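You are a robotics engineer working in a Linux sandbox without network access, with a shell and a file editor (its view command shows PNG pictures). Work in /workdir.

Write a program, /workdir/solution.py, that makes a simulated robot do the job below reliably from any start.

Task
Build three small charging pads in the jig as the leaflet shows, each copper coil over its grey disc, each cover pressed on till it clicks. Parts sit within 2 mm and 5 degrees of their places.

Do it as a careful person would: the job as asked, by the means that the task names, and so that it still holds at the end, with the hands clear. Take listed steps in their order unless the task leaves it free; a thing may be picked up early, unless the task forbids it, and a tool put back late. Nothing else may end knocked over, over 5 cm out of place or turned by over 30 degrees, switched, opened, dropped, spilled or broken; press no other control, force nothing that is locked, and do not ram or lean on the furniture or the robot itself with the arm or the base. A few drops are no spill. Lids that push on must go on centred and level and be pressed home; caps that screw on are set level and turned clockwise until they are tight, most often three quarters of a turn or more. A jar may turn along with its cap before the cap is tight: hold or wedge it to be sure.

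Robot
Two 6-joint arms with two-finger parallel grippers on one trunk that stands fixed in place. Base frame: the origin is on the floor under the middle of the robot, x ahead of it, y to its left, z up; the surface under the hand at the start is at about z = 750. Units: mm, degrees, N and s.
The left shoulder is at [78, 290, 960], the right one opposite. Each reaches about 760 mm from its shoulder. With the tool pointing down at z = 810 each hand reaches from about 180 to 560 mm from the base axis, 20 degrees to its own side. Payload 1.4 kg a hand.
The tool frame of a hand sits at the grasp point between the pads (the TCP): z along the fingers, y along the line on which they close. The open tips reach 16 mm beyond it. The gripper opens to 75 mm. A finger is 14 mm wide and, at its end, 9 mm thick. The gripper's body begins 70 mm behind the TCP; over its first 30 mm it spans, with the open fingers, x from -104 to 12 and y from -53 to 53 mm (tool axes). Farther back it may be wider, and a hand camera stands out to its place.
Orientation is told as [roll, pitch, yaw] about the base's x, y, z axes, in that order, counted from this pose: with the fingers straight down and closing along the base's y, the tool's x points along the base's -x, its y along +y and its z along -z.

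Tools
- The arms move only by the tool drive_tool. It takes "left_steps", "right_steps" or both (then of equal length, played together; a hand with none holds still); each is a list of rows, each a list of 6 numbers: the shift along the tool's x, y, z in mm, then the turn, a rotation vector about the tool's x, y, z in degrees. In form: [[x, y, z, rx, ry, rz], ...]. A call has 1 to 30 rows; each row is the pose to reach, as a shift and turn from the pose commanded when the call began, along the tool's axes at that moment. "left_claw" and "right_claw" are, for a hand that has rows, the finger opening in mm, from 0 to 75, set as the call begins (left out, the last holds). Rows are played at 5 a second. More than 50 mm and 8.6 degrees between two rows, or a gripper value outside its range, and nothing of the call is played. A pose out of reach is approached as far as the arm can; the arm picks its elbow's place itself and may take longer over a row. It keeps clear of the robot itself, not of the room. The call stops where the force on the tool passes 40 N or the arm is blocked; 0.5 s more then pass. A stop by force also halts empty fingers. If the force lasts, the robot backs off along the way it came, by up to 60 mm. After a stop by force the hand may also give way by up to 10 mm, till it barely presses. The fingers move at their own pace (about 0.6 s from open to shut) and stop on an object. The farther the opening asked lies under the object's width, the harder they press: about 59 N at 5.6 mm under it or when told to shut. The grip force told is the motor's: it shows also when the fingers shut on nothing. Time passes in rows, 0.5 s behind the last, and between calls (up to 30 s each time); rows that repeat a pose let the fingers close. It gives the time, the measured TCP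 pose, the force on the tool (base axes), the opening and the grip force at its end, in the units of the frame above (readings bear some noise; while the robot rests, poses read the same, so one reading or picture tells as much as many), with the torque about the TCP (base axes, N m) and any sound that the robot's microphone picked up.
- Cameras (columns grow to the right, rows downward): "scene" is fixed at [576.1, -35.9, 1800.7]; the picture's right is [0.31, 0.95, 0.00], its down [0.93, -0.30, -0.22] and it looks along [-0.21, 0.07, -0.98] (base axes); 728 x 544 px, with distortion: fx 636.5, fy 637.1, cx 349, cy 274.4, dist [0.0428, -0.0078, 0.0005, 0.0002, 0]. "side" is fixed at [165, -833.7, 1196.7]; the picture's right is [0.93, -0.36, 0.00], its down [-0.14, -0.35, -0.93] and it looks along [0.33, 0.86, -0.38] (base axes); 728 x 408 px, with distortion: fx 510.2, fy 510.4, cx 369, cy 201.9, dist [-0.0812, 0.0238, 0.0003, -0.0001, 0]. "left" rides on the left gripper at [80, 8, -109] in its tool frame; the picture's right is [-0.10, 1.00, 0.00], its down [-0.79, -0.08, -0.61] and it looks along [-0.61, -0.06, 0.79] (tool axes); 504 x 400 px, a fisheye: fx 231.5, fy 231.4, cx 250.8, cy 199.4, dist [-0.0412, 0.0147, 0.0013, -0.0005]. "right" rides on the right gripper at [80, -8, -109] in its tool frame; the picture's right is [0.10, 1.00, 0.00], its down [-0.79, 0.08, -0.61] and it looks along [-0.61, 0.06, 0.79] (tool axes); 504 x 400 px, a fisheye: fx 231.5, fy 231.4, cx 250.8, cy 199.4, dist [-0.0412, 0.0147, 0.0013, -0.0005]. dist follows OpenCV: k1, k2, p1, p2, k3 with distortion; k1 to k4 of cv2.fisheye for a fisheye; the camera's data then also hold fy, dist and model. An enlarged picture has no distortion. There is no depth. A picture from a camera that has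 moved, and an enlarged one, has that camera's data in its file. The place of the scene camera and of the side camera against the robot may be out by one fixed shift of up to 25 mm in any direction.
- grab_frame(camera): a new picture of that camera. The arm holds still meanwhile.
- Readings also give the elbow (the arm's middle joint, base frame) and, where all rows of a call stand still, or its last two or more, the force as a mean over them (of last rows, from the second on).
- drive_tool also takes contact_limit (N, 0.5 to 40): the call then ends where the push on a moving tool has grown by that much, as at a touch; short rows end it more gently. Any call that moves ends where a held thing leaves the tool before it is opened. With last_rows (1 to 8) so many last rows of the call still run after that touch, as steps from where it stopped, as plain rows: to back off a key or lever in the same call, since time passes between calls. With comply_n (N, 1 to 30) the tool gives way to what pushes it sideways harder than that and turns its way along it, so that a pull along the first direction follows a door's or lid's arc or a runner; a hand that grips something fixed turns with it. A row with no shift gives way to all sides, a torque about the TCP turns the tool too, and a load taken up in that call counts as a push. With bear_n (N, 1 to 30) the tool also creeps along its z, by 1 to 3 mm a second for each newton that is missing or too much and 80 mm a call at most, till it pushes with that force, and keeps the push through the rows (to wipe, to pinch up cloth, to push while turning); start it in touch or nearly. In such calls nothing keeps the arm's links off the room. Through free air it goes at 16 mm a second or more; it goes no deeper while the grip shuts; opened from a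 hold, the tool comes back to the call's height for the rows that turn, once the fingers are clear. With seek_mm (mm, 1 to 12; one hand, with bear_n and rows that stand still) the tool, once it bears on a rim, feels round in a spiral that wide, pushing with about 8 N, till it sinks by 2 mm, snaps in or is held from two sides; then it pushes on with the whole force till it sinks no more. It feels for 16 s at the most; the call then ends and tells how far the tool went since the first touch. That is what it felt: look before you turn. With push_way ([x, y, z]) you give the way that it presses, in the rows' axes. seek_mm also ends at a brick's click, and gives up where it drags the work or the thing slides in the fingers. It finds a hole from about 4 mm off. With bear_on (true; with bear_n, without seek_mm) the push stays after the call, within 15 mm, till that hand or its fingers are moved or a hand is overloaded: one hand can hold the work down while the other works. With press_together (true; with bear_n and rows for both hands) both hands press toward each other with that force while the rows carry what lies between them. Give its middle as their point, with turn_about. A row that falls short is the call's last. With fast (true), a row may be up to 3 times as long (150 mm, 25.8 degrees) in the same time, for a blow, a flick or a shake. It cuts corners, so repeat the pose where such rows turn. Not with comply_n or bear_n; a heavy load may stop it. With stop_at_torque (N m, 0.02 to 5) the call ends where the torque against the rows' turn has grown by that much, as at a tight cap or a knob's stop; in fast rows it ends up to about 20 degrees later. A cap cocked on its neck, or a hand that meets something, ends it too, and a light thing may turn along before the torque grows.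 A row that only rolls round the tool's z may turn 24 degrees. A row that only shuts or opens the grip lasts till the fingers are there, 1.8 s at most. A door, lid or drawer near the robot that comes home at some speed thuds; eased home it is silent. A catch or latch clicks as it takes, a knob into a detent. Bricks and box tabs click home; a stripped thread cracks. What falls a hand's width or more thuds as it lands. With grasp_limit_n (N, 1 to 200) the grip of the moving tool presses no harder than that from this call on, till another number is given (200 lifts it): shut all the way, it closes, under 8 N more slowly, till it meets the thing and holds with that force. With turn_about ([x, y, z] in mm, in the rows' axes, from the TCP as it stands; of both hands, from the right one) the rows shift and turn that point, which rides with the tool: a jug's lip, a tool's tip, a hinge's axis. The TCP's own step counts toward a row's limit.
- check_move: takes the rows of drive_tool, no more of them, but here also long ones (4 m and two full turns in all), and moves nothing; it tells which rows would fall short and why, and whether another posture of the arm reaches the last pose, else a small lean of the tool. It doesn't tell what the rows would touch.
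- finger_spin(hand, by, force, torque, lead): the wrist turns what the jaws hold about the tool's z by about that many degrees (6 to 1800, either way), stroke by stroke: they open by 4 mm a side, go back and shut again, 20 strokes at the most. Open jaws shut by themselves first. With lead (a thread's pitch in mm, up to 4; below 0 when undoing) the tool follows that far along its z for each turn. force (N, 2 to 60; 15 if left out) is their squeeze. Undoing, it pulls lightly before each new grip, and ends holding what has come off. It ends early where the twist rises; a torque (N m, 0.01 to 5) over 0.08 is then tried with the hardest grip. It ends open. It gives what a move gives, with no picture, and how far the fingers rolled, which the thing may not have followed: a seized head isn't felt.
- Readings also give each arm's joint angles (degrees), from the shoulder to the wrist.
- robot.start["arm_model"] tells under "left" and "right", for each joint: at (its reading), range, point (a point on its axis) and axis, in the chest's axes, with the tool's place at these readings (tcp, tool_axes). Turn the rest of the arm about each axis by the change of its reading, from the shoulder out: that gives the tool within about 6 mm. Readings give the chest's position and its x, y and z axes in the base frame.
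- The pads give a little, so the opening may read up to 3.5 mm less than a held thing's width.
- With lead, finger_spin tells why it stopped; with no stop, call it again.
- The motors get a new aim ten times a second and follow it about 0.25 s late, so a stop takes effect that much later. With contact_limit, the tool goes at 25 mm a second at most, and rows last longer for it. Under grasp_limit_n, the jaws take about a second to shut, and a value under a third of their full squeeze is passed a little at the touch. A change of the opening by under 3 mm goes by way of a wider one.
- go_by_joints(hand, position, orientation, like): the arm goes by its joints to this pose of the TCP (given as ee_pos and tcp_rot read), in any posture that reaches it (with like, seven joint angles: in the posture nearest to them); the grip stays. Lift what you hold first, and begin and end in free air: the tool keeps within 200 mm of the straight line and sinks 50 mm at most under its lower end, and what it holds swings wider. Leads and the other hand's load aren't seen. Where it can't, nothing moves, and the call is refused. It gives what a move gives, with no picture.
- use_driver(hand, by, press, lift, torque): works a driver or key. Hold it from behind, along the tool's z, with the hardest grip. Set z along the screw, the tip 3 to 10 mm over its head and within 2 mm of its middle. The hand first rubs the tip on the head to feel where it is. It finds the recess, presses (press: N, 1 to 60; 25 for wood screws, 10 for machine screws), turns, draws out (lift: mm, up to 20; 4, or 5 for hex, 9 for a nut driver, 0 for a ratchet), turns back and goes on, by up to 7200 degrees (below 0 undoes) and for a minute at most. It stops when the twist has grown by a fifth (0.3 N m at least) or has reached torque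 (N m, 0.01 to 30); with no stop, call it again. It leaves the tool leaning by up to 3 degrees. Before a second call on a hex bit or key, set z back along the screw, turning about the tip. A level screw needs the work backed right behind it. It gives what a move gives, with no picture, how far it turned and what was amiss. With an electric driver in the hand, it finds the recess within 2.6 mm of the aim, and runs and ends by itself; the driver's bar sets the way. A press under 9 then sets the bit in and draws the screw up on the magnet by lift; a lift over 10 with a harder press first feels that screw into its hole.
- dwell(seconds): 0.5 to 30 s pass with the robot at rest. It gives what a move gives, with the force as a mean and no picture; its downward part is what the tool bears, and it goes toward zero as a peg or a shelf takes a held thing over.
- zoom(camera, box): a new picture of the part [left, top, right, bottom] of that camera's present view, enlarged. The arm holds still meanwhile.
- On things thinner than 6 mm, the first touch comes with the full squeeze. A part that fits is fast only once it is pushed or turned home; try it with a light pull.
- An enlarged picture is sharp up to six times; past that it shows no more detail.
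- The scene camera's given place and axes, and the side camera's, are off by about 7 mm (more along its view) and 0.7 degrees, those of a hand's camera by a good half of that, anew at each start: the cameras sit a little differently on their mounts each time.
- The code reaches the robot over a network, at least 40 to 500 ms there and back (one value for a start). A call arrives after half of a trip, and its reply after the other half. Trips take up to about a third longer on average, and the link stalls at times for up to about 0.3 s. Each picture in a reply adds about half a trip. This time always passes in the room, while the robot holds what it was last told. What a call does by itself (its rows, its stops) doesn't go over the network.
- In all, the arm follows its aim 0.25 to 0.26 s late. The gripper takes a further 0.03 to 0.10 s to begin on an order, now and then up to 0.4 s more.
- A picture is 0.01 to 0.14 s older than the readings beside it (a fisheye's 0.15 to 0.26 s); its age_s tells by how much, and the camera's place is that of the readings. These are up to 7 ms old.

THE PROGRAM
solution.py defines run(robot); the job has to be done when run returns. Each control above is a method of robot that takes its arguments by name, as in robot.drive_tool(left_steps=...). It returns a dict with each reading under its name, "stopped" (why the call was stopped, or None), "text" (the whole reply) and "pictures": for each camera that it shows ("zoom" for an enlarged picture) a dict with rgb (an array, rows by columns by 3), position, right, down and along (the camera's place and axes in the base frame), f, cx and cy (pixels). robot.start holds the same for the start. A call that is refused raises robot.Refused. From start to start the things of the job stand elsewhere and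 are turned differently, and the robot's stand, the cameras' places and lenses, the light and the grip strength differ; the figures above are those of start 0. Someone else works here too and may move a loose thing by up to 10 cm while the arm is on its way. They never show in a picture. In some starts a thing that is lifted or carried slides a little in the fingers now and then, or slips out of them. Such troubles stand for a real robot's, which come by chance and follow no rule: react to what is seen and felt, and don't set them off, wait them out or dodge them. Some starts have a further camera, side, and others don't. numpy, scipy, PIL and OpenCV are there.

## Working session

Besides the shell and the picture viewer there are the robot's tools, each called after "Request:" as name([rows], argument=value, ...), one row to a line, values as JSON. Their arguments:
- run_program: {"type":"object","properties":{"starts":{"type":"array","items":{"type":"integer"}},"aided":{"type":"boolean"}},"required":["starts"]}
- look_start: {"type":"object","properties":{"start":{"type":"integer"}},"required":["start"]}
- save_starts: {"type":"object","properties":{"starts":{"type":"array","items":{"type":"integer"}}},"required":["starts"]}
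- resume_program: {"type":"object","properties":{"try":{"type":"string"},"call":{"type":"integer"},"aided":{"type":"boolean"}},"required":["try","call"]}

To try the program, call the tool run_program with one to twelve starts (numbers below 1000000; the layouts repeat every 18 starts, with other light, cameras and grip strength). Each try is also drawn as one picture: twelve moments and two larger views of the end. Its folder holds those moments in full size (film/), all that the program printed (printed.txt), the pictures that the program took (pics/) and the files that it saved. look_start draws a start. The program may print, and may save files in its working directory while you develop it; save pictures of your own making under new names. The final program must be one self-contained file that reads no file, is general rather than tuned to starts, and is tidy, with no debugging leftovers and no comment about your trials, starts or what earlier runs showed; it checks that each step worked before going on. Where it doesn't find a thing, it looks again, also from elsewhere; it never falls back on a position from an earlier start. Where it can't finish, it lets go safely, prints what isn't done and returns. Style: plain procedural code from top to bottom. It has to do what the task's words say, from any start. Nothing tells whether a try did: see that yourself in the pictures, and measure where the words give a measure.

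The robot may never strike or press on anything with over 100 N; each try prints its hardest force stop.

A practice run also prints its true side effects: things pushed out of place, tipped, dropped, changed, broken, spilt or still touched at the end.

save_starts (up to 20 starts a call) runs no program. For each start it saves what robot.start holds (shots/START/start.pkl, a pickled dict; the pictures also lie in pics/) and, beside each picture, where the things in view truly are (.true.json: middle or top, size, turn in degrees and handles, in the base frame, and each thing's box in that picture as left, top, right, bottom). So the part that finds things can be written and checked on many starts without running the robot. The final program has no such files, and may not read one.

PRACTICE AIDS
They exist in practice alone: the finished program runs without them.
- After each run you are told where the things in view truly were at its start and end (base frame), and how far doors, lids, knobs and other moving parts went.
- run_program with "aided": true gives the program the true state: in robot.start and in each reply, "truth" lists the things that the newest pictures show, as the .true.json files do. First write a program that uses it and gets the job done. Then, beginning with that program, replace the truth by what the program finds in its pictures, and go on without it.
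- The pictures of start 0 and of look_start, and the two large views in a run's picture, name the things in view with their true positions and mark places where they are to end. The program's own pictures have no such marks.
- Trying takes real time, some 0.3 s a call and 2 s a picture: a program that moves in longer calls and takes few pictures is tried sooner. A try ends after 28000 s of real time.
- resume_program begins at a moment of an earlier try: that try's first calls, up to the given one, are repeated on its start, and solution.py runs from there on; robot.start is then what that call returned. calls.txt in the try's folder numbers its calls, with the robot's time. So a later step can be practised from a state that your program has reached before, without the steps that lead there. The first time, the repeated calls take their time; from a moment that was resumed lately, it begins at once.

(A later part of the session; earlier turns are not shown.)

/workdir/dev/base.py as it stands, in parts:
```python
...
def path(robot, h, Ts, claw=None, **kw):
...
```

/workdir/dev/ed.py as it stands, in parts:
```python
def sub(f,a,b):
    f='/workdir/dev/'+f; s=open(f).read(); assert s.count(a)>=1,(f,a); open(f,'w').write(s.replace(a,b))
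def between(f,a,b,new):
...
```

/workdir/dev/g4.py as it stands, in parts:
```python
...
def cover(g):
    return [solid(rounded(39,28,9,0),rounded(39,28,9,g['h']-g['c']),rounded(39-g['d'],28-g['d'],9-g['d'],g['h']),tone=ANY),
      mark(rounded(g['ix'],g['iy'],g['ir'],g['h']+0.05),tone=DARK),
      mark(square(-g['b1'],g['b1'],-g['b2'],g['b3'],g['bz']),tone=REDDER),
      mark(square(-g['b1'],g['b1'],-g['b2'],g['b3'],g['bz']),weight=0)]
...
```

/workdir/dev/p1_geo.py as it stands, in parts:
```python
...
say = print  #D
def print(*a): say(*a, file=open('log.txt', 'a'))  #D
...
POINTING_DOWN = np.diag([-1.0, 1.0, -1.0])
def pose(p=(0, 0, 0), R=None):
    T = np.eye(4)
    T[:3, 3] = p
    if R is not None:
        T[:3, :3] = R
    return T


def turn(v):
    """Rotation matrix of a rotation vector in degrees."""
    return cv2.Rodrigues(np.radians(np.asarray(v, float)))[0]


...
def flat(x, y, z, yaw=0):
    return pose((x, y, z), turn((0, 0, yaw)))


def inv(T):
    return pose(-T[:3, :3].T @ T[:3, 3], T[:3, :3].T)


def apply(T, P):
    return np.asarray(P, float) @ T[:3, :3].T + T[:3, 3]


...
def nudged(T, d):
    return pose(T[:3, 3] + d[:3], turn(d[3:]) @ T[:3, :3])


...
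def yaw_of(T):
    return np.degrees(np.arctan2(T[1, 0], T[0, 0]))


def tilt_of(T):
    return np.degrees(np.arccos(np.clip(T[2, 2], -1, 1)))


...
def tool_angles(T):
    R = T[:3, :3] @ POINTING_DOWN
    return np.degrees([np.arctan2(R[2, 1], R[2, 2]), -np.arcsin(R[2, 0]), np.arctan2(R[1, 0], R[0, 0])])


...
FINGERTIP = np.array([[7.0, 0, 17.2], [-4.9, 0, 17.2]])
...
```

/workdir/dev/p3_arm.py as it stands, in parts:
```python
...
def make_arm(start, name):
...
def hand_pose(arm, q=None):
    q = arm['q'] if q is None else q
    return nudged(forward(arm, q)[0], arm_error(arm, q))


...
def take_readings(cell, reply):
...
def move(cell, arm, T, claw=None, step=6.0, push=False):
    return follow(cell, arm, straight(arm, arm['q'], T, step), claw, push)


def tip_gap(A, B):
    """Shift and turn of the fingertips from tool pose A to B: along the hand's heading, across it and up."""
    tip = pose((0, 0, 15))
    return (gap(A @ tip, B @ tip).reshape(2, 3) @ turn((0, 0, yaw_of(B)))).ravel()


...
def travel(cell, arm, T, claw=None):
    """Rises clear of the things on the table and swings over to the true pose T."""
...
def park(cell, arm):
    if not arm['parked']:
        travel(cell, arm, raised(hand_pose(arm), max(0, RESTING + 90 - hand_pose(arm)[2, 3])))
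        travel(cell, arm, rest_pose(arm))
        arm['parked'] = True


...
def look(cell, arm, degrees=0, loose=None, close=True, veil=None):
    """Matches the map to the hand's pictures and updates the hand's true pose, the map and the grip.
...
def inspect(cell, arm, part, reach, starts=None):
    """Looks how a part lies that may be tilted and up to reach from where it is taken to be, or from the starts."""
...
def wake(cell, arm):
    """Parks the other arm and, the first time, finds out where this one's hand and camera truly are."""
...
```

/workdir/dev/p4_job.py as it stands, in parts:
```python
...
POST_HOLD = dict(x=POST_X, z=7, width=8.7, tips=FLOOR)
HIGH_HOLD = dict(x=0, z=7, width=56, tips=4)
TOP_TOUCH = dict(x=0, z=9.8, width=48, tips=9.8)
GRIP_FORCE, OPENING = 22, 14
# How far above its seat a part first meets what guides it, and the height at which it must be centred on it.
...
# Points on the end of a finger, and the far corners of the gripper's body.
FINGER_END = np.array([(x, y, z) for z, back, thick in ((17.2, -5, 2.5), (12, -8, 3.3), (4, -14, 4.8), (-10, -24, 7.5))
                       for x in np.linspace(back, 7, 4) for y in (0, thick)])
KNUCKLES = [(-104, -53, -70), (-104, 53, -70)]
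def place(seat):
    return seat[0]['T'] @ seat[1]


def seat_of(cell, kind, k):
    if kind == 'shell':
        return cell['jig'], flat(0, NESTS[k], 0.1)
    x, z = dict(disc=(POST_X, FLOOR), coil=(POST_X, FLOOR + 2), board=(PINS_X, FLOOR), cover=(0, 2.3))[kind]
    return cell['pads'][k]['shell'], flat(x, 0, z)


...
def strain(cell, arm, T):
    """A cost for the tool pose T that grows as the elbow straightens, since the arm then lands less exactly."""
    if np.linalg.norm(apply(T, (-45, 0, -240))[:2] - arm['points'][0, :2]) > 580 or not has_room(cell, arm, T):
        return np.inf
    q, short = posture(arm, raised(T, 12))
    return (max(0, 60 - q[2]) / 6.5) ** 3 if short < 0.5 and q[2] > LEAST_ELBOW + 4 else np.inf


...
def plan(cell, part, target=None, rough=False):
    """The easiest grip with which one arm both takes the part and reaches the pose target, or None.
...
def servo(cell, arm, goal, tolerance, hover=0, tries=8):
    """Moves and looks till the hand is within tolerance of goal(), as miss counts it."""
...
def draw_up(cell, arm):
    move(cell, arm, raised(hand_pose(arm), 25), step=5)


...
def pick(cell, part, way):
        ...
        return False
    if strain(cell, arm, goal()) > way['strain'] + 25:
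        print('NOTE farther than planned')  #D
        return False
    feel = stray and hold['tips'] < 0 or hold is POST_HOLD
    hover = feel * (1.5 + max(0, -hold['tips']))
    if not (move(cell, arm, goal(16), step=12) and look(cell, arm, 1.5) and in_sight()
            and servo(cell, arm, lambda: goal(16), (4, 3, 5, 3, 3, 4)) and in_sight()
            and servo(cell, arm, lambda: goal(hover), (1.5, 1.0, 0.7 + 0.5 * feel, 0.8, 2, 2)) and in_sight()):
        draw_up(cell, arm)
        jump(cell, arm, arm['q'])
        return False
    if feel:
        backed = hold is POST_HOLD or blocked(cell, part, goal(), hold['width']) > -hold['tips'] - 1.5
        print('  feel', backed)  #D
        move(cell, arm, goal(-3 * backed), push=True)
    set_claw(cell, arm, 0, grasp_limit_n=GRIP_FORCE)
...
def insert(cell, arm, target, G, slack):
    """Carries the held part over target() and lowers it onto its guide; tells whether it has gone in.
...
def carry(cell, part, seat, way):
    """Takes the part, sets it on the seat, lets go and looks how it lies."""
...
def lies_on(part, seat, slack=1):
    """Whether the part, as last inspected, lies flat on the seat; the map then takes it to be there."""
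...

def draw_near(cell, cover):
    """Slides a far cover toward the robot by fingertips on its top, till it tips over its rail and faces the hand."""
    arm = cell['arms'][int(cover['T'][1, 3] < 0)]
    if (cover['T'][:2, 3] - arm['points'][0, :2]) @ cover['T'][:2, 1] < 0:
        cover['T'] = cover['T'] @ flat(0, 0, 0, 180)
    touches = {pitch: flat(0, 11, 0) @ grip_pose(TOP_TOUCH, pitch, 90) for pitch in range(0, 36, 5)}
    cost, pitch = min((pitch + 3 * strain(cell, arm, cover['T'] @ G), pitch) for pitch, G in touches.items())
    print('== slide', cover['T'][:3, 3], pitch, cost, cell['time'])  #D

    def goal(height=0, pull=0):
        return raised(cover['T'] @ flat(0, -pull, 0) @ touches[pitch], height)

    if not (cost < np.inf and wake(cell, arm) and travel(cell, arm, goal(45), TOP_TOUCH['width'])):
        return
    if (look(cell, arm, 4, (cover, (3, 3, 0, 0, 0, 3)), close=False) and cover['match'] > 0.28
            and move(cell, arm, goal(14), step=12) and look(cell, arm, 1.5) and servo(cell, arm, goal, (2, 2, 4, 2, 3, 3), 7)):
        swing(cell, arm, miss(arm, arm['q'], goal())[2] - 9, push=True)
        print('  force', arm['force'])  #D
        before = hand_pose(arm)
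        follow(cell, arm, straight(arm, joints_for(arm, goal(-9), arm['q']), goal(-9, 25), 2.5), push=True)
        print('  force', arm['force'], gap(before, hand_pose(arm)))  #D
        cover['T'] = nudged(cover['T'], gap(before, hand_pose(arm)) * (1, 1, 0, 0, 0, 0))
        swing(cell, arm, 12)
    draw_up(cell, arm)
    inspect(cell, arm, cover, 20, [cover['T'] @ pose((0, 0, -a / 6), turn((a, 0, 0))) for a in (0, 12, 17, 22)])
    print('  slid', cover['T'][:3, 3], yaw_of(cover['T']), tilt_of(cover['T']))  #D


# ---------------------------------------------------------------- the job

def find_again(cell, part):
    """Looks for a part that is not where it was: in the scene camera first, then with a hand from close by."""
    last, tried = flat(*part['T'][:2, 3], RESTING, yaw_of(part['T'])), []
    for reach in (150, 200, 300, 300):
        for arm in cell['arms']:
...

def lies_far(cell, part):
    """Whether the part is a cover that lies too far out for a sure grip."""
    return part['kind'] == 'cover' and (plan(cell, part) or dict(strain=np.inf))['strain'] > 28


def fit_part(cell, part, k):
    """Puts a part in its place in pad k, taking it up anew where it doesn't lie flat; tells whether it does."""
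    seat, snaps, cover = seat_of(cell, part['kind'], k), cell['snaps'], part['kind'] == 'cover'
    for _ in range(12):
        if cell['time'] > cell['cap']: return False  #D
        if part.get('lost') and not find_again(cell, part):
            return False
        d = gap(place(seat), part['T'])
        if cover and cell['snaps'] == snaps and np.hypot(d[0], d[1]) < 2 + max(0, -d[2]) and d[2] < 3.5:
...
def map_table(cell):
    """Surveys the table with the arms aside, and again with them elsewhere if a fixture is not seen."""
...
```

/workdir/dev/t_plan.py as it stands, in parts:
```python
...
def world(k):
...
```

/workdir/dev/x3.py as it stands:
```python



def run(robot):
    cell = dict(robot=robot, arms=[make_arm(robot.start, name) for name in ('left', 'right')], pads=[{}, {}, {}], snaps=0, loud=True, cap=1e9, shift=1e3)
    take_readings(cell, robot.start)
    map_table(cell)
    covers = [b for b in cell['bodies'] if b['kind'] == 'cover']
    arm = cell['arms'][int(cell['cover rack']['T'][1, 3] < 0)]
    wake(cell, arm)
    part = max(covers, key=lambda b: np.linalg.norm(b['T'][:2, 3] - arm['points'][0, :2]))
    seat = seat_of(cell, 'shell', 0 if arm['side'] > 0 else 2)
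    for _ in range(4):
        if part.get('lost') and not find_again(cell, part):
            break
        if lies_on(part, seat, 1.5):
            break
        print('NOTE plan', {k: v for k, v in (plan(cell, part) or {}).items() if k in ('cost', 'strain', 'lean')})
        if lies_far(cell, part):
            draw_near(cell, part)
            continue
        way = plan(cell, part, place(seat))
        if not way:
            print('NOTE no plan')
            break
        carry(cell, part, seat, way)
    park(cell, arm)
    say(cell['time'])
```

```bash
cd /workdir/dev; cat ed.py; cat > /tmp/e.py <<'EOF'
import sys; sys.path.insert(0,'/workdir/dev')
s=open('/workdir/dev/p4_job.py').read()
a=s.index('def draw_near'); b=s.index('# ---------------------------------------------------------------- the job')
new='''def draw_near(cell, cover):
    """Hooks a far cover with shut fingers and slides it toward the robot, till it tips over its rail and faces the hand."""
    arm, rack = cell['arms'][int(cover['T'][1, 3] < 0)], cover['tray']

    def on_rack():
        return apply(inv(rack['T']), cover['T'][:3, 3])

    def hook(R, x, height=0):
        return rack['T'] @ pose((x + 33, on_rack()[1], 4.8 + height) - R @ FINGERTIP.mean(0), R)

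    leans = [(roll, turn((0, -roll, 0)) @ turn((0, 0, skew)) @ POINTING_DOWN) for roll in (20, 25, 30, 35) for skew in (90, -90)]
    cost, R = min(((roll + strain(cell, arm, hook(R, on_rack()[0] + 7)), R) for roll, R in leans), key=lambda o: o[0])
    print('== slide', cover['T'][:3, 3], tool_angles(pose(R=R)), cost, cell['time'])  #D

    def behind(height=0):
        return hook(R, on_rack()[0] + 7, height)

    if not (cost < np.inf and wake(cell, arm) and travel(cell, arm, behind(45), 0)):
        return
    if (look(cell, arm, 4, (cover, (3, 3, 0, 0, 0, 3)), close=False) and cover['match'] > 0.28
            and move(cell, arm, behind(16), step=12) and look(cell, arm, 1.5) and servo(cell, arm, behind, (2.5, 2.5, 1.3, 3, 3, 4))):
        start = on_rack()[0]
        end = round(start, -2) - 23
        for x in np.linspace(start + 7, end, 4)[1:]:
            move(cell, arm, hook(R, x), step=2.5)
            print('  pulled', tip_gap(hand_pose(arm), hook(R, x)), arm['force'])  #D
        cover['T'] = nudged(cover['T'], np.r_[(end - start) * rack['T'][:3, 0], 0, 0, 0])
        move(cell, arm, hook(R, end + 12, 14), step=3)
    draw_up(cell, arm)
    inspect(cell, arm, cover, 14, [nudged(cover['T'], np.r_[0, 0, -a / 7, -a * rack['T'][:3, 1]]) for a in (0, 13, 17, 21)])
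    print('  slid', cover['T'][:3, 3], on_rack(), yaw_of(cover['T']), tilt_of(cover['T']))  #D


'''
s=s[:a]+new+s[b:]
s=s.replace("TOP_TOUCH = dict(x=0, z=9.8, width=48, tips=9.8)\n","")
a=s.index('def lies_far'); b=s.index('def fit_part')
s=s[:a]+'''def lies_far(cell, part):
    """Whether the part is a cover that lies on its rails, too far out for a sure grip."""
    x, y, z = apply(inv(part['tray']['T']), part['T'][:3, 3])
    on_rails = part['kind'] == 'cover' and abs(x - round(x, -2)) < 20 and abs(x) < 120 and abs(y) < 30 and z > -3 and tilt_of(part['T']) < 6
    return on_rails and (plan(cell, part) or dict(strain=np.inf))['strain'] > 28


'''+s[b:]
open('/workdir/dev/p4_job.py','w').write(s)
EOF
python /tmp/e.py; cat p1_geo.py p2_vis.py p3_arm.py p4_job.py x3.py > ../solution.py; cd ..; python -c "import solution"
```

```text
def sub(f,a,b):
    f='/workdir/dev/'+f; s=open(f).read(); assert s.count(a)>=1,(f,a); open(f,'w').write(s.replace(a,b))
def between(f,a,b,new):
    f='/workdir/dev/'+f; s=open(f).read(); i=s.index(a); j=s.index(b,i+1) if b else len(s); open(f,'w').write(s[:i]+new+s[j:])
```

Request:
run_program(starts=[3,14,1], aided=true)

```text
start 3: the program ran to its end; ended at 249 s after 135 calls; force stops 0; side effects: none; picture: runs/024_start3/film.png
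truly, at the start (base frame, mm): bottom shell middle [383.0, 365.0, 771.0], turned 5.0 degrees; ferrite disc middle [587.0, 216.0, 767.0], turned -89.0 degrees; copper coil middle [591.0, -12.0, 767.0], turned -89.0 degrees; circuit board middle [512.0, 125.0, 768.0], turned -89.0 degrees; bottom shell middle [482.0, 374.0, 771.0], turned 5.0 degrees; ferrite disc middle [588.0, 140.0, 767.0], turned -89.0 degrees; copper coil middle [592.0, -88.0, 767.0], turned -89.0 degrees; circuit board middle [513.0, 25.0, 768.0], turned -89.0 degrees; bottom shell middle [582.0, 382.0, 771.0], turned 5.0 degrees; ferrite disc middle [590.0, 64.0, 767.0], turned -89.0 degrees; copper coil middle [593.0, -164.0, 767.0], turned -89.0 degrees; circuit board middle [515.0, -75.0, 768.0], turned -89.0 degrees; top cover middle [461.0, -283.0, 771.0], turned 3.0 degrees; top cover middle [561.0, -279.0, 771.0], turned 3.0 degrees; top cover middle [660.0, -274.0, 771.0], turned 3.0 degrees; shell board middle [482.0, 380.0, 758.0], turned -85.0 degrees
truly, at the end (base frame, mm): bottom shell middle [383.0, 365.0, 771.0], turned 5.0 degrees; ferrite disc middle [587.0, 216.0, 767.0], turned -89.0 degrees; copper coil middle [591.0, -12.0, 767.0], turned -89.0 degrees; circuit board middle [512.0, 125.0, 768.0], turned -89.0 degrees; bottom shell middle [482.0, 374.0, 771.0], turned 5.0 degrees; ferrite disc middle [588.0, 140.0, 767.0], turned -89.0 degrees; copper coil middle [592.0, -88.0, 767.0], turned -89.0 degrees; circuit board middle [513.0, 25.0, 768.0], turned -89.0 degrees; bottom shell middle [582.0, 382.0, 771.0], turned 5.0 degrees; ferrite disc middle [590.0, 64.0, 767.0], turned -89.0 degrees; copper coil middle [593.0, -164.0, 767.0], turned -89.0 degrees; circuit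 board middle [515.0, -75.0, 768.0], turned -89.0 degrees; top cover middle [461.0, -283.0, 771.0], turned 3.0 degrees; top cover middle [556.0, -279.0, 771.0], turned 4.0 degrees; top cover middle [634.0, -275.0, 769.0], turned 3.0 degrees; post cap middle [375.0, 495.0, 757.0], turned -90.0 degrees
249.3

start 14: the program ran to its end; ended at 176 s after 121 calls; force stops 0; side effects: none; picture: runs/024_start14/film.png
truly, at the start (base frame, mm): bottom shell middle [343.0, 361.0, 771.0], turned -7.0 degrees; ferrite disc middle [526.0, 228.0, 767.0], turned -89.0 degrees; copper coil middle [530.0, 0.0, 767.0], turned -89.0 degrees; circuit board middle [451.0, 137.0, 768.0], turned -89.0 degrees; bottom shell middle [442.0, 349.0, 771.0], turned -7.0 degrees; ferrite disc middle [528.0, 152.0, 767.0], turned -89.0 degrees; copper coil middle [532.0, -76.0, 767.0], turned -89.0 degrees; circuit board middle [453.0, 37.0, 768.0], turned -89.0 degrees; bottom shell middle [542.0, 337.0, 771.0], turned -7.0 degrees; ferrite disc middle [529.0, 76.0, 767.0], turned -89.0 degrees; copper coil middle [533.0, -152.0, 767.0], turned -89.0 degrees; circuit board middle [454.0, -63.0, 768.0], turned -89.0 degrees; top cover middle [428.0, -263.0, 771.0], turned 0.0 degrees; top cover middle [528.0, -263.0, 771.0], turned 0.0 degrees; top cover middle [628.0, -264.0, 771.0], turned 0.0 degrees; post cap middle [325.0, 495.0, 757.0], turned -90.0 degrees
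truly, at the end (base frame, mm): bottom shell middle [343.0, 361.0, 771.0], turned -7.0 degrees; ferrite disc middle [526.0, 228.0, 767.0], turned -89.0 degrees; copper coil middle [530.0, 0.0, 767.0], turned -89.0 degrees; circuit board middle [451.0, 137.0, 768.0], turned -89.0 degrees; bottom shell middle [442.0, 349.0, 771.0], turned -7.0 degrees; ferrite disc middle [528.0, 152.0, 767.0], turned -89.0 degrees; copper coil middle [532.0, -76.0, 767.0], turned -89.0 degrees; circuit board middle [453.0, 37.0, 768.0], turned -89.0 degrees; bottom shell middle [542.0, 337.0, 771.0], turned -7.0 degrees; ferrite disc middle [529.0, 76.0, 767.0], turned -89.0 degrees; copper coil middle [533.0, -152.0, 767.0], turned -89.0 degrees; circuit board middle [454.0, -63.0, 768.0], turned -89.0 degrees; top cover middle [428.0, -263.0, 771.0], turned 0.0 degrees; top cover middle [528.0, -263.0, 771.0], turned 0.0 degrees; top cover middle [599.0, -265.0, 768.0], turned 0.0 degrees; post cap middle [325.0, 495.0, 757.0], turned -90.0 degrees
176.0

start 1: the program ran to its end; ended at 209 s after 131 calls; force stops 0; side effects: none; picture: runs/024_start1/film.png
truly, at the start (base frame, mm): bottom shell middle [389.0, 327.0, 771.0], turned -6.0 degrees; ferrite disc middle [588.0, 194.0, 767.0], turned -90.0 degrees; copper coil middle [586.0, -34.0, 767.0], turned -90.0 degrees; circuit board middle [510.0, 105.0, 768.0], turned -90.0 degrees; bottom shell middle [488.0, 317.0, 771.0], turned -6.0 degrees; ferrite disc middle [587.0, 118.0, 767.0], turned -90.0 degrees; copper coil middle [585.0, -110.0, 767.0], turned -90.0 degrees; circuit board middle [509.0, 5.0, 768.0], turned -90.0 degrees; bottom shell middle [588.0, 307.0, 771.0], turned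 -6.0 degrees; ferrite disc middle [586.0, 42.0, 767.0], turned -90.0 degrees; copper coil middle [585.0, -186.0, 767.0], turned -90.0 degrees; circuit board middle [508.0, -95.0, 768.0], turned -90.0 degrees; top cover middle [411.0, -331.0, 771.0], turned 8.0 degrees; top cover middle [510.0, -316.0, 771.0], turned 8.0 degrees; top cover middle [609.0, -302.0, 771.0], turned 8.0 degrees; shell board middle [489.0, 323.0, 758.0], turned -96.0 degrees
truly, at the end (base frame, mm): bottom shell middle [389.0, 327.0, 771.0], turned -6.0 degrees; ferrite disc middle [588.0, 194.0, 767.0], turned -90.0 degrees; copper coil middle [586.0, -34.0, 767.0], turned -90.0 degrees; circuit board middle [510.0, 105.0, 768.0], turned -90.0 degrees; bottom shell middle [488.0, 317.0, 771.0], turned -6.0 degrees; ferrite disc middle [587.0, 118.0, 767.0], turned -90.0 degrees; copper coil middle [585.0, -110.0, 767.0], turned -90.0 degrees; circuit board middle [509.0, 5.0, 768.0], turned -90.0 degrees; bottom shell middle [588.0, 307.0, 771.0], turned -6.0 degrees; ferrite disc middle [586.0, 42.0, 767.0], turned -90.0 degrees; copper coil middle [585.0, -186.0, 767.0], turned -90.0 degrees; circuit board middle [508.0, -95.0, 768.0], turned -90.0 degrees; top cover middle [411.0, -331.0, 771.0], turned 8.0 degrees; top cover middle [513.0, -317.0, 771.0], turned 8.0 degrees; top cover middle [582.0, -306.0, 769.0], turned 8.0 degrees; post cap middle [375.0, 445.0, 757.0], turned -90.0 degrees
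208.5
```

```bash
cd /workdir; for s in 3 14 1; do echo ---- $s; grep -v "^   move\|^survey\|^mount\|truth form\|jump miss" runs/024_start$s/log.txt | sed -E 's/ +/ /g; s/\[ /[/g; s/ \]/]/g; s/(\.[0-9])[0-9]+/\1/g' | cut -c1-130 | head -44; done
```

```text
---- 3
 look 2 r 0.6 0.6 off [14.0 10.8 0.2 -2.7 -1.7 1.3] pe:0.8/16 bo:0.4/35 ji:0.6/644 co:0.8/25 co:0.7/84
NOTE plan {}
== slide [671.0 -266.3 766.] [-30. -0. 90.] 34.7 26.2
 look 3 r 0.7 0.7 off [-4.7 0.0 -0.3 0.3 0.0 0.3] pe:0.8/37 co:0.5/50 co:0.7/71 co:0.7/114 co:0.7/201
 look 4 r 0.7 0.7 off [-0.6 -0.8 -1.0 0.0 -0.0 -0.2] pe:0.7/21 co:0.7/107 co:0.7/96 co:0.7/376
 servo [-0.8 0.6 -15.0 0.1 0. 0.0]
 look 5 r 0.7 0.7 off [0.2 0.8 0.0 0.0 -0.0 0.1] co:0.7/104 co:0.7/72 co:0.6/350
 servo [0.0 -2.8 -4.0 -0.6 -0.2 -0.0]
 true top cover [660, -274, 773] yaw 3.0 tilt 5
 look 6 r 0.5 0.6 off [0.0 0.1 0.0 0.2 -0.2 -0.0] co:0.7/96 co:0.7/75 co:0.5/336
 servo [-0.3 -0.4 0.6 -0.3 -0.3 -0.1]
 pulled [-0.4 -4.7 -1.7 -1.4 -0.0 -0.0] [-5.5 -1. -0.3]
 pulled [-0.0 -6.7 -4.7 -1.7 0.0 0.0] [7.3 0. 0.]
 pulled [-0.0 -4.7 -2.4 -1.0 0.0 0.2] [-0.9 -0.6 0.]
 true top cover [635, -275, 769] yaw 2.0 tilt 16
 look 7 r 0.7 0.7 off [-0.3 -0.8 -1. 0.0 0.3 0.0] pe:0.7/57 co:0.6/26 co:0.6/141 co:0.7/164
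 inspect [0.7 0.7 0.7 0.7 0.5 0.4 0.3 0.3] [-0.8 -0.2 -2.4 0.6 -16.1 0.1]
 slid [647.0 -267.3 763.5] [76.2 0.4 -2.4] 92.4 16.1
NOTE plan {'cost': np.float64(22.4), 'lean': (0, 0, 1.5), 'strain': np.float64(5.6)}
== cover [647.0 -267.3 763.5] to [416.5 -51.4] right (0, 0, 1.5) 22 67.6
 look 9 r 0.7 0.7 off [-0.6 -1.9 0.5 -0.1 0.3 -0.] pe:0.7/86 co:0.4/172 co:0.8/104 co:0.6/18 co:0.7/211 co:0.8/162
 look 10 r 0.7 0.6 off [0.1 0.0 -0.7 -0.1 -0.1 -0.0] pe:0.7/81 co:0.4/140 co:0.7/159 co:0.7/252 co:0.7/546
 servo [-0.0 0.9 -0.6 0.3 -0.1 0.2]
 servo [-0.0 0.9 -16.6 0.3 -0.1 0.2]
 true top cover [560, -279, 771] yaw 3.0 tilt 0
 look 11 r 0.7 0.6 off [-0.2 0.6 0.0 -0.0 0.1 0.1] pe:0.8/71 co:0.3/116 co:0.7/153 co:0.6/237 co:0.7/562
 servo [0.0 2.0 -4.9 0.3 -0.2 -0.0]
 true top cover [635, -275, 768] yaw 2.0 tilt 16
 look 12 r 0.7 0.6 off [0.6 -0.6 0.1 -0. -0.1 -0.0] pe:0.8/69 co:0.3/113 co:0.7/146 co:0.6/228 co:0.7/564
 servo [0.0 1.7 -2.8 0.4 -0.2 -0.0]
 look 13 r 0.7 0.7 off [-0.0 0.3 0.2 -0.0 -0.0 0.0] pe:0.8/69 co:0.3/114 co:0.7/147 co:0.6/229 co:0.7/564
 servo [0.0 1.7 -2.8 0.5 -0.1 0.0]
 look 14 r 0.6 0.6 off [-0.0 0.7 -0.2 0.0 -0.0 0.] pe:0.8/69 co:0.3/114 co:0.7/146 co:0.6/228 co:0.7/564
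 servo [0.0 1.7 -2.9 0.6 -0.1 0.0]
 look 15 r 0.7 0.6 off [-0.0 -0.2 -0.0 0.0 0.0 0.0] pe:0.8/69 co:0.3/113 co:0.7/145 co:0.6/229 co:0.7/564
 servo [0.1 1.7 -3.1 0.9 -0.1 0.2]
 look 16 r 0.7 0.6 off [-0.0 0.2 -0.0 -0.0 -0.0 -0.0] pe:0.8/67 co:0.3/112 co:0.7/149 co:0.7/226 co:0.7/564
 servo [0.5 1.7 -3.2 1.1 0.0 0.6]
 look 17 r 0.7 0.6 off [-0.0 -0.0 -0.0 0.0 0.0 0.0] pe:0.8/67 co:0.3/112 co:0.7/149 co:0.6/226 co:0.7/565
 servo [0.6 1.7 -3.2 1.2 0.1 0.8]
 look 18 r 0.7 0.6 off [-0.0 -0.2 0.1 -0.1 -0.0 0.0] pe:0.8/67 co:0.3/112 co:0.7/150 co:0.6/226 co:0.7/564
 servo [0.6 1.7 -3.5 1.5 0.2 0.8]
 true top cover [558, -278, 771] yaw 2.0 tilt 0
 look 19 r 0.6 0.6 off [0.1 -0.0 -0.9 -0.0 0.1 0.0] pe:0.7/88 co:0.4/149 co:0.7/165 co:0.7/254
---- 14
 look 2 r 0.6 0.6 off [-0.7 -8.4 -1.6 -3.4 1.3 -0.8] pe:0.8/67 bo:0.5/108 bo:0.5/104 bo:0.5/93 ji:0.6/690 co:0.8/27 co:0.6/109
NOTE plan {}
== slide [623.3 -266.0 766.] [25. -0. -90.] 25.0 21.8
 look 3 r 0.7 0.7 off [-0.3 2.6 0.8 0.6 0.6 0.5] co:0.8/75 co:0.8/74 co:0.8/185
 look 4 r 0.7 0.7 off [0.3 -0.6 -1.0 -0.1 -0.0 -0.0] co:0.7/100 co:0.7/72 co:0.6/357
 servo [0.8 -4.2 -7.8 -0.7 -0.1 0.0]
 true top cover [633, -264, 780] yaw 0.0 tilt 34
 look 5 r 0.3 0.3 off [-5.8 1.6 7.8 1.9 -3.2 0.5] co:0.7/98 co:0.3/67 co:0.2/346
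 servo [-0.8 -4.8 -5.4 4.1 1.9 0.0]
 true top cover [627, -264, 771] yaw 0.0 tilt 0
 look 6 r 0.6 0.7 off [5.0 -2.6 -6.0 -1.8 2.6 -0.7] co:0.7/102 co:0.7/27 co:0.6/353
 servo [4.6 4.3 4.8 -0.5 -1.5 1.2]
 true top cover [627, -263, 771] yaw 0.0 tilt 0
 look 7 r 0.7 0.7 off [-0.7 0.1 0.8 0.2 -0.2 0.2] co:0.8/98 co:0.7/55 co:0.6/345
 servo [-0.3 0.2 -2.3 -2.0 -0.3 -0.2]
 true top cover [628, -263, 774] yaw 0.0 tilt 11
 look 8 r 0.4 0.4 off [-0.9 1.1 0.9 -0.0 -1.1 0.4] co:0.7/99 co:0.6/47 co:0.3/330
 servo [-1.6 -0.7 0.4 -0.3 -0.2 -0.5]
 pulled [-0.8 6.1 -2.1 1.2 0.1 0.] [1.1 0.4 0.7]
 pulled [0.6 8.3 -5.3 1.7 -0.1 0.0] [5.6 0.4 0.1]
 pulled [-0.1 8.5 -7.3 2.1 -0.0 -0.1] [-0.8 0. -0.5]
 true top cover [613, -264, 771] yaw 0.0 tilt 0
 look 9 r 0.7 0.7 off [3.9 -0.9 -1.1 -0.3 1.6 -0.4] pe:0.8/15 co:0.6/144 co:0.8/130
 inspect [0.7 0.7 0.7 0.5 0.4] [8.6 -0.0 -0.3 0.1 -0.0 -0.1]
 slid [607.5 -265.6 765.6] [85.8 -0.4 -0.3] 90.2 0.1
NOTE plan {}
== slide [607.5 -265.6 765.6] [20. -0. -90.] 20.0 64.2
 look 11 r 0.7 0.7 off [-1.8 1.2 2.1 0.2 -0.8 0.1] pe:0.8/27 co:0.8/76 co:0.8/140 co:0.8/181
 look 12 r 0.7 0.7 off [0.1 -0.6 -1.7 0.1 0.2 -0.0] co:0.8/101 co:0.7/132 co:0.7/355
 servo [1.1 -2.0 -11.4 -1.0 -0.0 0.1]
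 look 13 r 0.7 0.7 off [1.0 0.4 0.7 -0.0 -0.0 0.0] co:0.8/103 co:0.7/122 co:0.7/346
 servo [0.1 -0.7 -0.9 -0.8 0.2 -0.3]
 pulled [0.5 -1.5 3.1 -0.3 -0.0 0.0] [3.9 0.5 0.6]
 pulled [-0.1 -2.3 0.7 -0.0 -0.0 -0.0] [2.5 -0.8 0.2]
 pulled [0.1 1.4 2.0 0.0 0.1 0.0] [-1.4 -0.1 -0.4]
 true top cover [600, -265, 768] yaw 0.0 tilt 15
 look 14 r 0.7 0.7 off [-0.2 -0.2 -0.0 -0.0 -0.0 -0.] pe:0.8/26 co:0.6/137 co:0.8/147
 inspect [0.7 0.7 0.7 0.5 0.3 0.3] [-3.1 -0.2 -2.6 0.2 -15.0 -0.2]
 slid [595.4 -265.8 762.9] [73.9 -0.7 -3.0] 90.1 15.0
NOTE plan {'cost': np.float64(15.8), 'lean': (0, 0, 1.5), 'strain': 0.0}
== cover [595.4 -265.8 762.9] to [349.5 -61.4] right (0, 0, 1.5) 16 90.6
 look 16 r 0.7 0.7 off [2.3 -2.4 0.2 -0.2 -0.1 -0.1] pe:0.7/71 co:0.4/136 co:0.8/112 co:0.7/210 co:0.8/182
 look 17 r 0.7 0.7 off [1.6 1.2 -0.7 -0.0 0.4 0.0] pe:0.8/49 co:0.4/88 co:0.7/162 co:0.7/223 co:0.7/532
 servo [-0.0 0.1 -0.8 -0.5 -0.4 0.0]
---- 1
 look 2 r 0.5 0.5 off [4.6 -6.6 1.0 0.5 -1.2 -0.8] pe:0.8/17 bo:0.3/21 ji:0.5/651 co:0.8/35 co:0.6/109
NOTE plan {}
== slide [608.6 -312.0 766.] [-20. -0. 90.] 20.3 25.6
 look 3 r 0.7 0.7 off [-3.5 2.1 -0.8 1.2 0.2 0.3] pe:0.8/26 co:0.3/17 co:0.7/75 co:0.7/150 co:0.7/163
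 look 4 r 0.7 0.7 off [-0.1 0.0 -0.5 -0.1 0.0 0.0] pe:0.7/34 co:0.7/114 co:0.7/131 co:0.7/400
 servo [-0.1 0.9 -13.2 0.4 0.3 -0.1]
 look 5 r 0.7 0.7 off [-0.2 0.1 0.3 -0.0 -0.0 0.0] co:0.7/116 co:0.7/124 co:0.7/362
 servo [-0.1 0.1 -0.3 -0.8 0.4 -0.3]
 pulled [-0.0 -5.1 -0.4 -1.0 0.2 -0.2] [6.6 0.4 -1.1]
 pulled [0.5 -4.8 -3.2 -1.0 -0.0 -0.1] [7.9 0.9 0.2]
 pulled [-0.1 -2.8 -1.7 -0.7 0.1 -0.2] [1.2 -0.8 -0.1]
 true top cover [583, -306, 769] yaw 8.0 tilt 16
 look 6 r 0.7 0.7 off [0.5 -0.7 -0.7 0.1 0.1 -0.1] pe:0.8/49 co:0.7/153 co:0.7/175
 inspect [0.7 0.6 0.6 0.6 0.4 0.3 0.3] [-1.1 -0.5 -2.4 2.3 -16.5 0.1]
 slid [584.8 -315.6 763.5] [75.9 -0.0 -2.4] 97.7 16.6
NOTE plan {'cost': np.float64(16.2), 'lean': (0, 0, 1.5), 'strain': 0.0}
== cover [584.8 -315.6 763.5] to [407.8 -116.8] right (0, 0, 1.5) 16 62.4
 look 8 r 0.7 0.7 off [-1.5 -0.7 -0.1 -0.4 -0.0 -0.] pe:0.7/108 co:0.5/154 co:0.7/98 co:0.7/51 co:0.7/186 co:0.7/150
 true top cover [516, -315, 779] yaw 8.0 tilt 37
 look 9 r 0.5 0.5 off [0.0 0.0 -0.3 0.0 0. 0.0] pe:0.7/115 co:0.5/180 co:0.7/160 co:0.1/268 co:0.7/534
 servo [-0.5 -0.8 1.8 0.3 -0.0 0.0]
 servo [-0.5 -0.8 -14.2 0.3 -0.0 0.0]
 true top cover [522, -315, 780] yaw 8.0 tilt 49
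 look 10 r 0.5 0.5 off [0.1 -0.2 0.5 0.0 -0.1 -0.1] pe:0.7/116 co:0.5/157 co:0.7/154 co:0.0/245 co:0.7/544
 servo [-0.0 3.8 -4.2 1.1 0.0 0.0]
 true top cover [520, -315, 779] yaw 8.0 tilt 45
 true top cover [583, -306, 768] yaw 8.0 tilt 16
 look 11 r 0.5 0.5 off [-0.7 -0.1 -0.0 0.0 -0.0 -0.0] pe:0.7/117 co:0.5/155 co:0.7/155 co:0.1/249 co:0.7/545
 servo [0.0 3.1 -3.3 1.1 0.1 0.4]
 look 12 r 0.5 0.5 off [-0.3 -0.2 0.1 -0.0 -0.0 -0.0] pe:0.7/117 co:0.5/155 co:0.7/153 co:0.1/246 co:0.7/545
 servo [0.2 3.1 -3.4 1.3 0.0 0.7]
 true top cover [519, -315, 779] yaw 8.0 tilt 44
 look 13 r 0.5 0.5 off [-0.1 0.3 0.0 -0.0 -0.0 0.0] pe:0.7/116 co:0.5/152 co:0.7/154 co:0.1/245 co:0.7/545
 servo [0.4 3.2 -3.4 1.2 0.0 0.9]
 look 14 r 0.5 0.5 off [-0.2 0.3 -0.0 0.0 0.0 -0.0] pe:0.7/116 co:0.5/154 co:0.7/154 co:0.1/245 co:0.7/545
 servo [0.4 3.2 -3.5 1.4 0.0 0.9]
 look 15 r 0.5 0.5 off [-0.1 -0.1 0.0 -0.0 -0.0 -0.0] pe:0.7/116 co:0.5/152 co:0.7/156 co:0.1/241 co:0.7/545
 servo [0.6 3.1 -3.6 1.5 0.0 1.2]
 look 16 r 0.6 0.5 off [-0.1 0.3 0. -0.0 0.0 0.0] pe:0.7/116 co:0.5/152 co:0.7/156 co:0.1/241 co:0.7/545
 servo [0.6 3.2 -3.6 1.5 0.0 1.2]
 look 17 r 0.5 0.5 off [-0. -0.0 -0.0 0. -0. -0.0] pe:0.7/116 co:0.5/152 co:0.7/156 co:0.1/241 co:0.7/545
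 servo [0.6 3.2 -3.6 1.6 0.0 1.1]
 true top cover [512, -316, 771] yaw 8.0 tilt 0
 look 18 r 0.6 0.6 off [-0.4 -0.3 -0.3 0.0 0. 0.0] pe:0.7/114 co:0.5/175 co:0.7/170 co:0.4/15 co:0.6/279
```

```bash
cd /workdir; for f in runs/0{19,20,21}_*/log.txt; do echo $f $(grep -c "^==" $f) $(grep -n "NOTE slipped\|NOTE grip changed" $f | sed -E 's/ +/ /g; s/(\.[0-9])[0-9]+/\1/g' | cut -c1-70 | head -4 | tr '\n' '|'); done | cut -c1-330; grep -h "slipped" runs/0*/log.txt | cut -c1-100
```

```text
runs/019_start1/log.txt 7 115: NOTE grip changed [-0.0 0.1 -3.9 1.8 -1.1 0.6 ] 0.6 0.5|280: NOTE grip changed [33.7 -0.1 -0.3 0.0 28.3 0.3] 0.6 0.5|287: NOTE grip changed [-0.3 0.9 -0.5 3.9 -3.9 -0.3] 0.5 0.6|300: NOTE grip changed [ 5.9 -6.0 -0.0 -0.9 1.1 0.1] 0.4 0.5|
runs/019_start13/log.txt 8 106: NOTE grip changed [1.7 0.0 0.0 0.2 0.2 7.5] 0.4 1.0|274: NOTE grip changed [ 2.2 0.0 -0.9 -1.9 0.6 0.3] 0.5 1.0|280: NOTE grip changed [29.1 -2. -1.6 0.1 32.4 1.2] 0.5 0.5|287: NOTE grip changed [-3.9 -0.8 0.5 -0.0 0.2 -0.1] 0.4 0.5|
runs/019_start14/log.txt 7 268: NOTE grip changed [-0.3 0.0 -1.4 -7.7 23.2 -0.1] 0.4 1.0|272: NOTE grip changed [-31.9 11.1 -2.1 -0.0 31.3 -0.0] 0.6 0.5|275: NOTE grip changed [13.5 4.6 -0.3 -0.0 -1.7 0.0] 0.5 0.6|279: NOTE grip changed [ 16.2 -15.4 -0.4 0.7 22.6 -0.3] 0.3 0.5|
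runs/019_start3/log.txt 11 28:NOTE slipped shell 40.1 62.7 [423.4 238.3 819.7]|
runs/019_start6/log.txt 12 248: NOTE grip changed [28.1 -0.0 -0.6 0.2 32.5 -0.3] 0.5 0.5|252: NOTE grip changed [-7.3 1.8 0.4 -1.2 0.0 0.3 ] 0.4 0.5|262: NOTE grip changed [71.3 -3.4 2.2 -0.4 1.0 0.1 ] 0.3 0.5|266: NOTE grip changed [12.5 16.3 1.2 -6.0 -9.1 1.2] 0.4 0.5|
runs/019_start7/log.txt 10 150: NOTE grip changed [ 0.0 0.0 -2.7 0.6 -1.8 -0.1] 0.5 0.5|311: NOTE grip changed [25.8 -1.9 1.6 -0.4 34.9 0.2] 0.6 0.5|336: NOTE grip changed [45.8 -0.4 -1.3 -0.1 0.1 0.0] 0.4 0.4|340: NOTE grip changed [ 71.5 5.8 1.1 1.9 -13.5 -0.3] 0.4 0.4|
runs/020_*/log.txt
runs/021_start0/log.txt 18 509: NOTE grip changed [ 0.2 0.0 -2.3 -3.1 0.0 0.4] 0.6 1.0|
runs/021_start19/log.txt 19
runs/021_start2/log.txt 18 211: NOTE grip changed [ 0.0 -0.0 0.8 -0.2 3.5 0.1 ] 0.5 0.5|358: NOTE grip changed [-2.7 0.0 0.3 0.4 -1.2 -0.3] 0.4 1.0|1121: NOTE grip changed [-0.6 -0.1 -0.5 0.8 -3.2 -0.3] 0.6 0.5|
runs/021_start21/log.txt 28 440:NOTE slipped coil 11.0 660.1 [600.9 11.1 805.2]|
runs/021_start25/log.txt 18 245:NOTE slipped shell 39.7 319.0 [450.7 196.6 816.8]|
runs/021_start26/log.txt 20 459: NOTE grip changed [-2.2 -0.1 1.0 -2.5 -0.3 1.0] 0.4 1.0|605: NOTE grip changed [ 0.6 0.0 2.1 -0.2 0.5 -0.4] 0.6 1.0|621: NOTE grip changed [ 0.0 -0.0 -0.6 0.2 -3.9 0.0] 0.5 0.5|738: NOTE grip changed [ 0.3 0.0 2.3 -0.7 -0.7 -0.1] 0.5 0.5|
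runs/021_start3/log.txt 21
runs/021_start32/log.txt 18
runs/021_start4/log.txt 9
runs/021_start9/log.txt 20
NOTE slipped disc 28.1 608.8 [ 347.91 -117.57  798.97]
NOTE slipped shell 40.1 62.7 [423.41 238.32 819.79]
NOTE slipped disc 27.7 1072.9 [ 349.71 -127.01  899.95]
NOTE slipped disc 27.4 754.1 [470.49 -28.55 834.42]
NOTE slipped coil 11.0 660.1 [600.93  11.11 805.21]
NOTE slipped shell 39.7 319.0 [450.74 196.61 816.83]grep: runs/020_*/log.txt: No such file or directory
grep: runs/020_*/log.txt: No such file or directory
```

```bash
cd /workdir/dev; cat > /tmp/e.py <<'EOF'
import sys; sys.path.insert(0,'/workdir/dev')
from ed import *
sub('p4_job.py',"""FINGER_END = np.array([(x, y, z) for z, back, thick in ((17.2, -5, 2.5), (12, -8, 3.3), (4, -14, 4.8), (-10, -24, 7.5))
                       for x in np.linspace(back, 7, 4) for y in (0, thick)])""",
"""FINGER_END = np.array([(x, y, z) for z, back in ((17.2, -6), (12, -8), (4, -14), (-10, -24))
                       for x in np.linspace(back, 7, 4) for y in (0, 4.5, 9)])""")
sub('p4_job.py',"HIGH_HOLD = dict(x=0, z=7, width=56, tips=4)","HIGH_HOLD = dict(x=0, z=7, width=56, tips=4.4)")
sub('p4_job.py',"""        return rack['T'] @ pose((x + 33, on_rack()[1], 4.8 + height) - R @ FINGERTIP.mean(0), R)
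""","""        edge = R @ (1, -9 * np.sign(R[2, 1]), FINGERTIP[0, 2])
        return rack['T'] @ pose((x + 31, on_rack()[1], 4.5 + height) - edge, R)
""")
sub('p4_job.py',"hook(R, on_rack()[0] + 7","hook(R, on_rack()[0] + 10")
sub('p4_job.py',"np.linspace(start + 7, end, 4)[1:]","np.linspace(start + 10, end, 4)[1:]")
sub('p4_job.py',"round(start, -2) - 23","round(start, -2) - 24")
sub('p4_job.py',"(2.5, 2.5, 1.3, 3, 3, 4))","(2.5, 3, 1.3, 3, 3, 4))")
sub('p4_job.py',"(1.5, 1.0, 0.7 + 0.5 * feel, 0.8, 2, 2)","(1.5, 1.0, 0.7 + 0.5 * (feel or stray), 0.8, 2, 2)")
EOF
python /tmp/e.py; cat > x3.py <<'EOF'



def run(robot):
    cell = dict(robot=robot, arms=[make_arm(robot.start, name) for name in ('left', 'right')], pads=[{}, {}, {}], snaps=0, loud=True, cap=1e9, shift=1e3)
    take_readings(cell, robot.start)
    map_table(cell)
    covers = sorted([b for b in cell['bodies'] if b['kind'] == 'cover'], key=lambda b: b['T'][0, 3])
    arm = cell['arms'][int(cell['cover rack']['T'][1, 3] < 0)]
    wake(cell, arm)
    for part, k in ((covers[1], 1), (covers[2], 2)):
      seat = seat_of(cell, 'shell', k)
      for _ in range(4):
        if part.get('lost') and not find_again(cell, part):
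            break
        if lies_on(part, seat, 1.5):
            break
        print('NOTE plan', {k: v for k, v in (plan(cell, part) or {}).items() if k in ('cost', 'strain', 'lean')})
        if lies_far(cell, part):
            draw_near(cell, part)
            continue
        way = plan(cell, part, place(seat))
        if not way:
            print('NOTE no plan')
            break
        carry(cell, part, seat, way)
    park(cell, arm)
    say(cell['time'])
EOF
cat > t_tip.py <<'EOF'
from t_plan import *
for k in (3,14,1,2,5,13):
    cell=world(k)
    for a in cell['arms']: a['q']=a['zero']
    cs=sorted([b for b in cell['bodies'] if b['kind']=='cover'],key=lambda b:b['T'][0,3]); p=cs[2]
    print(k,[lies_far(cell,c) for c in cs],[round((plan(cell,c) or dict(strain=999))['strain']) for c in cs],end=' ')
    cs[1]['lost']=True
    T=p['T'] if p['T'][0,1]>0 else p['T']@flat(0,0,0,180)
    p.update(T=T@pose((0,-25,-2.6),turn((16,0,0))),sigma=np.ones(6))
    for n in range(3):
        w=plan(cell,p,place(seat_of(cell,'shell',n))); print(w and (w['lean'],round(w['cost']),round(w['strain'])),end=' ')
    print()
EOF
cat p1_geo.py p2_vis.py p3_arm.py p4_job.py x3.py > ../solution.py; OMP_NUM_THREADS=1 python t_tip.py
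```

```text
3 [False, np.False_, True] [0, 3, 999] ((30, 0, 4.4), 71, 6) ((5, 0, 4.4), 29, 2) ((0, 0, 4.4), 22, 3) 
14 [False, False, True] [0, 0, 999] ((20, 0, 4.4), 50, 0) ((0, 0, 4.4), 18, 0) ((0, 0, 4.4), 18, 0) 
1 [False, False, True] [0, 0, 999] ((20, 0, 4.4), 43, 0) ((0, 0, 4.4), 18, 0) ((0, 0, 4.4), 18, 0) 
2 [False, False, True] [0, 0, 999] ((20, 0, 4.4), 43, 0) ((0, 0, 4.4), 18, 0) ((0, 0, 4.4), 18, 0) 
5 [False, False, True] [0, 0, 999] ((0, 0, 4.4), 18, 0) ((0, 0, 4.4), 18, 0) ((0, 0, 4.4), 18, 0) 
13 [False, False, np.True_] [0, 0, 62] ((5, 0, 4.4), 26, 0) ((0, 0, 4.4), 18, 0) ((0, 0, 4.4), 18, 0) 
```

```bash
cd /workdir; grep "slipped" runs/0*/log.txt | cut -c1-120; ls runs | tr '\n' ' '
```

```text
runs/019_start1/log.txt:NOTE slipped disc 28.1 608.8 [ 347.91 -117.57  798.97]
runs/019_start3/log.txt:NOTE slipped shell 40.1 62.7 [423.41 238.32 819.79]
runs/019_start6/log.txt:NOTE slipped disc 27.7 1072.9 [ 349.71 -127.01  899.95]
runs/019_start7/log.txt:NOTE slipped disc 27.4 754.1 [470.49 -28.55 834.42]
runs/021_start21/log.txt:NOTE slipped coil 11.0 660.1 [600.93  11.11 805.21]
runs/021_start25/log.txt:NOTE slipped shell 39.7 319.0 [450.74 196.61 816.83]
002_start8 003_start0 004_start0 005_start0 005_start4 005_start6 006_start0 007_start0 007_start4 008_start4 009_start4 010_start4 011_start4 012_start4 013_start4 014_start4 015_start4 016_start4 017_start4 018_start0 018_start6 018_start9 019_start1 019_start13 019_start14 019_start3 019_start6 019_start7 020_start0 020_start13 020_start16 020_start2 020_start3 020_start9 021_start0 021_start19 021_start2 021_start21 021_start25 021_start26 021_start3 021_start32 021_start4 021_start9 022_start3 023_start1 023_start14 023_start3 024_start1 024_start14 024_start3 
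```

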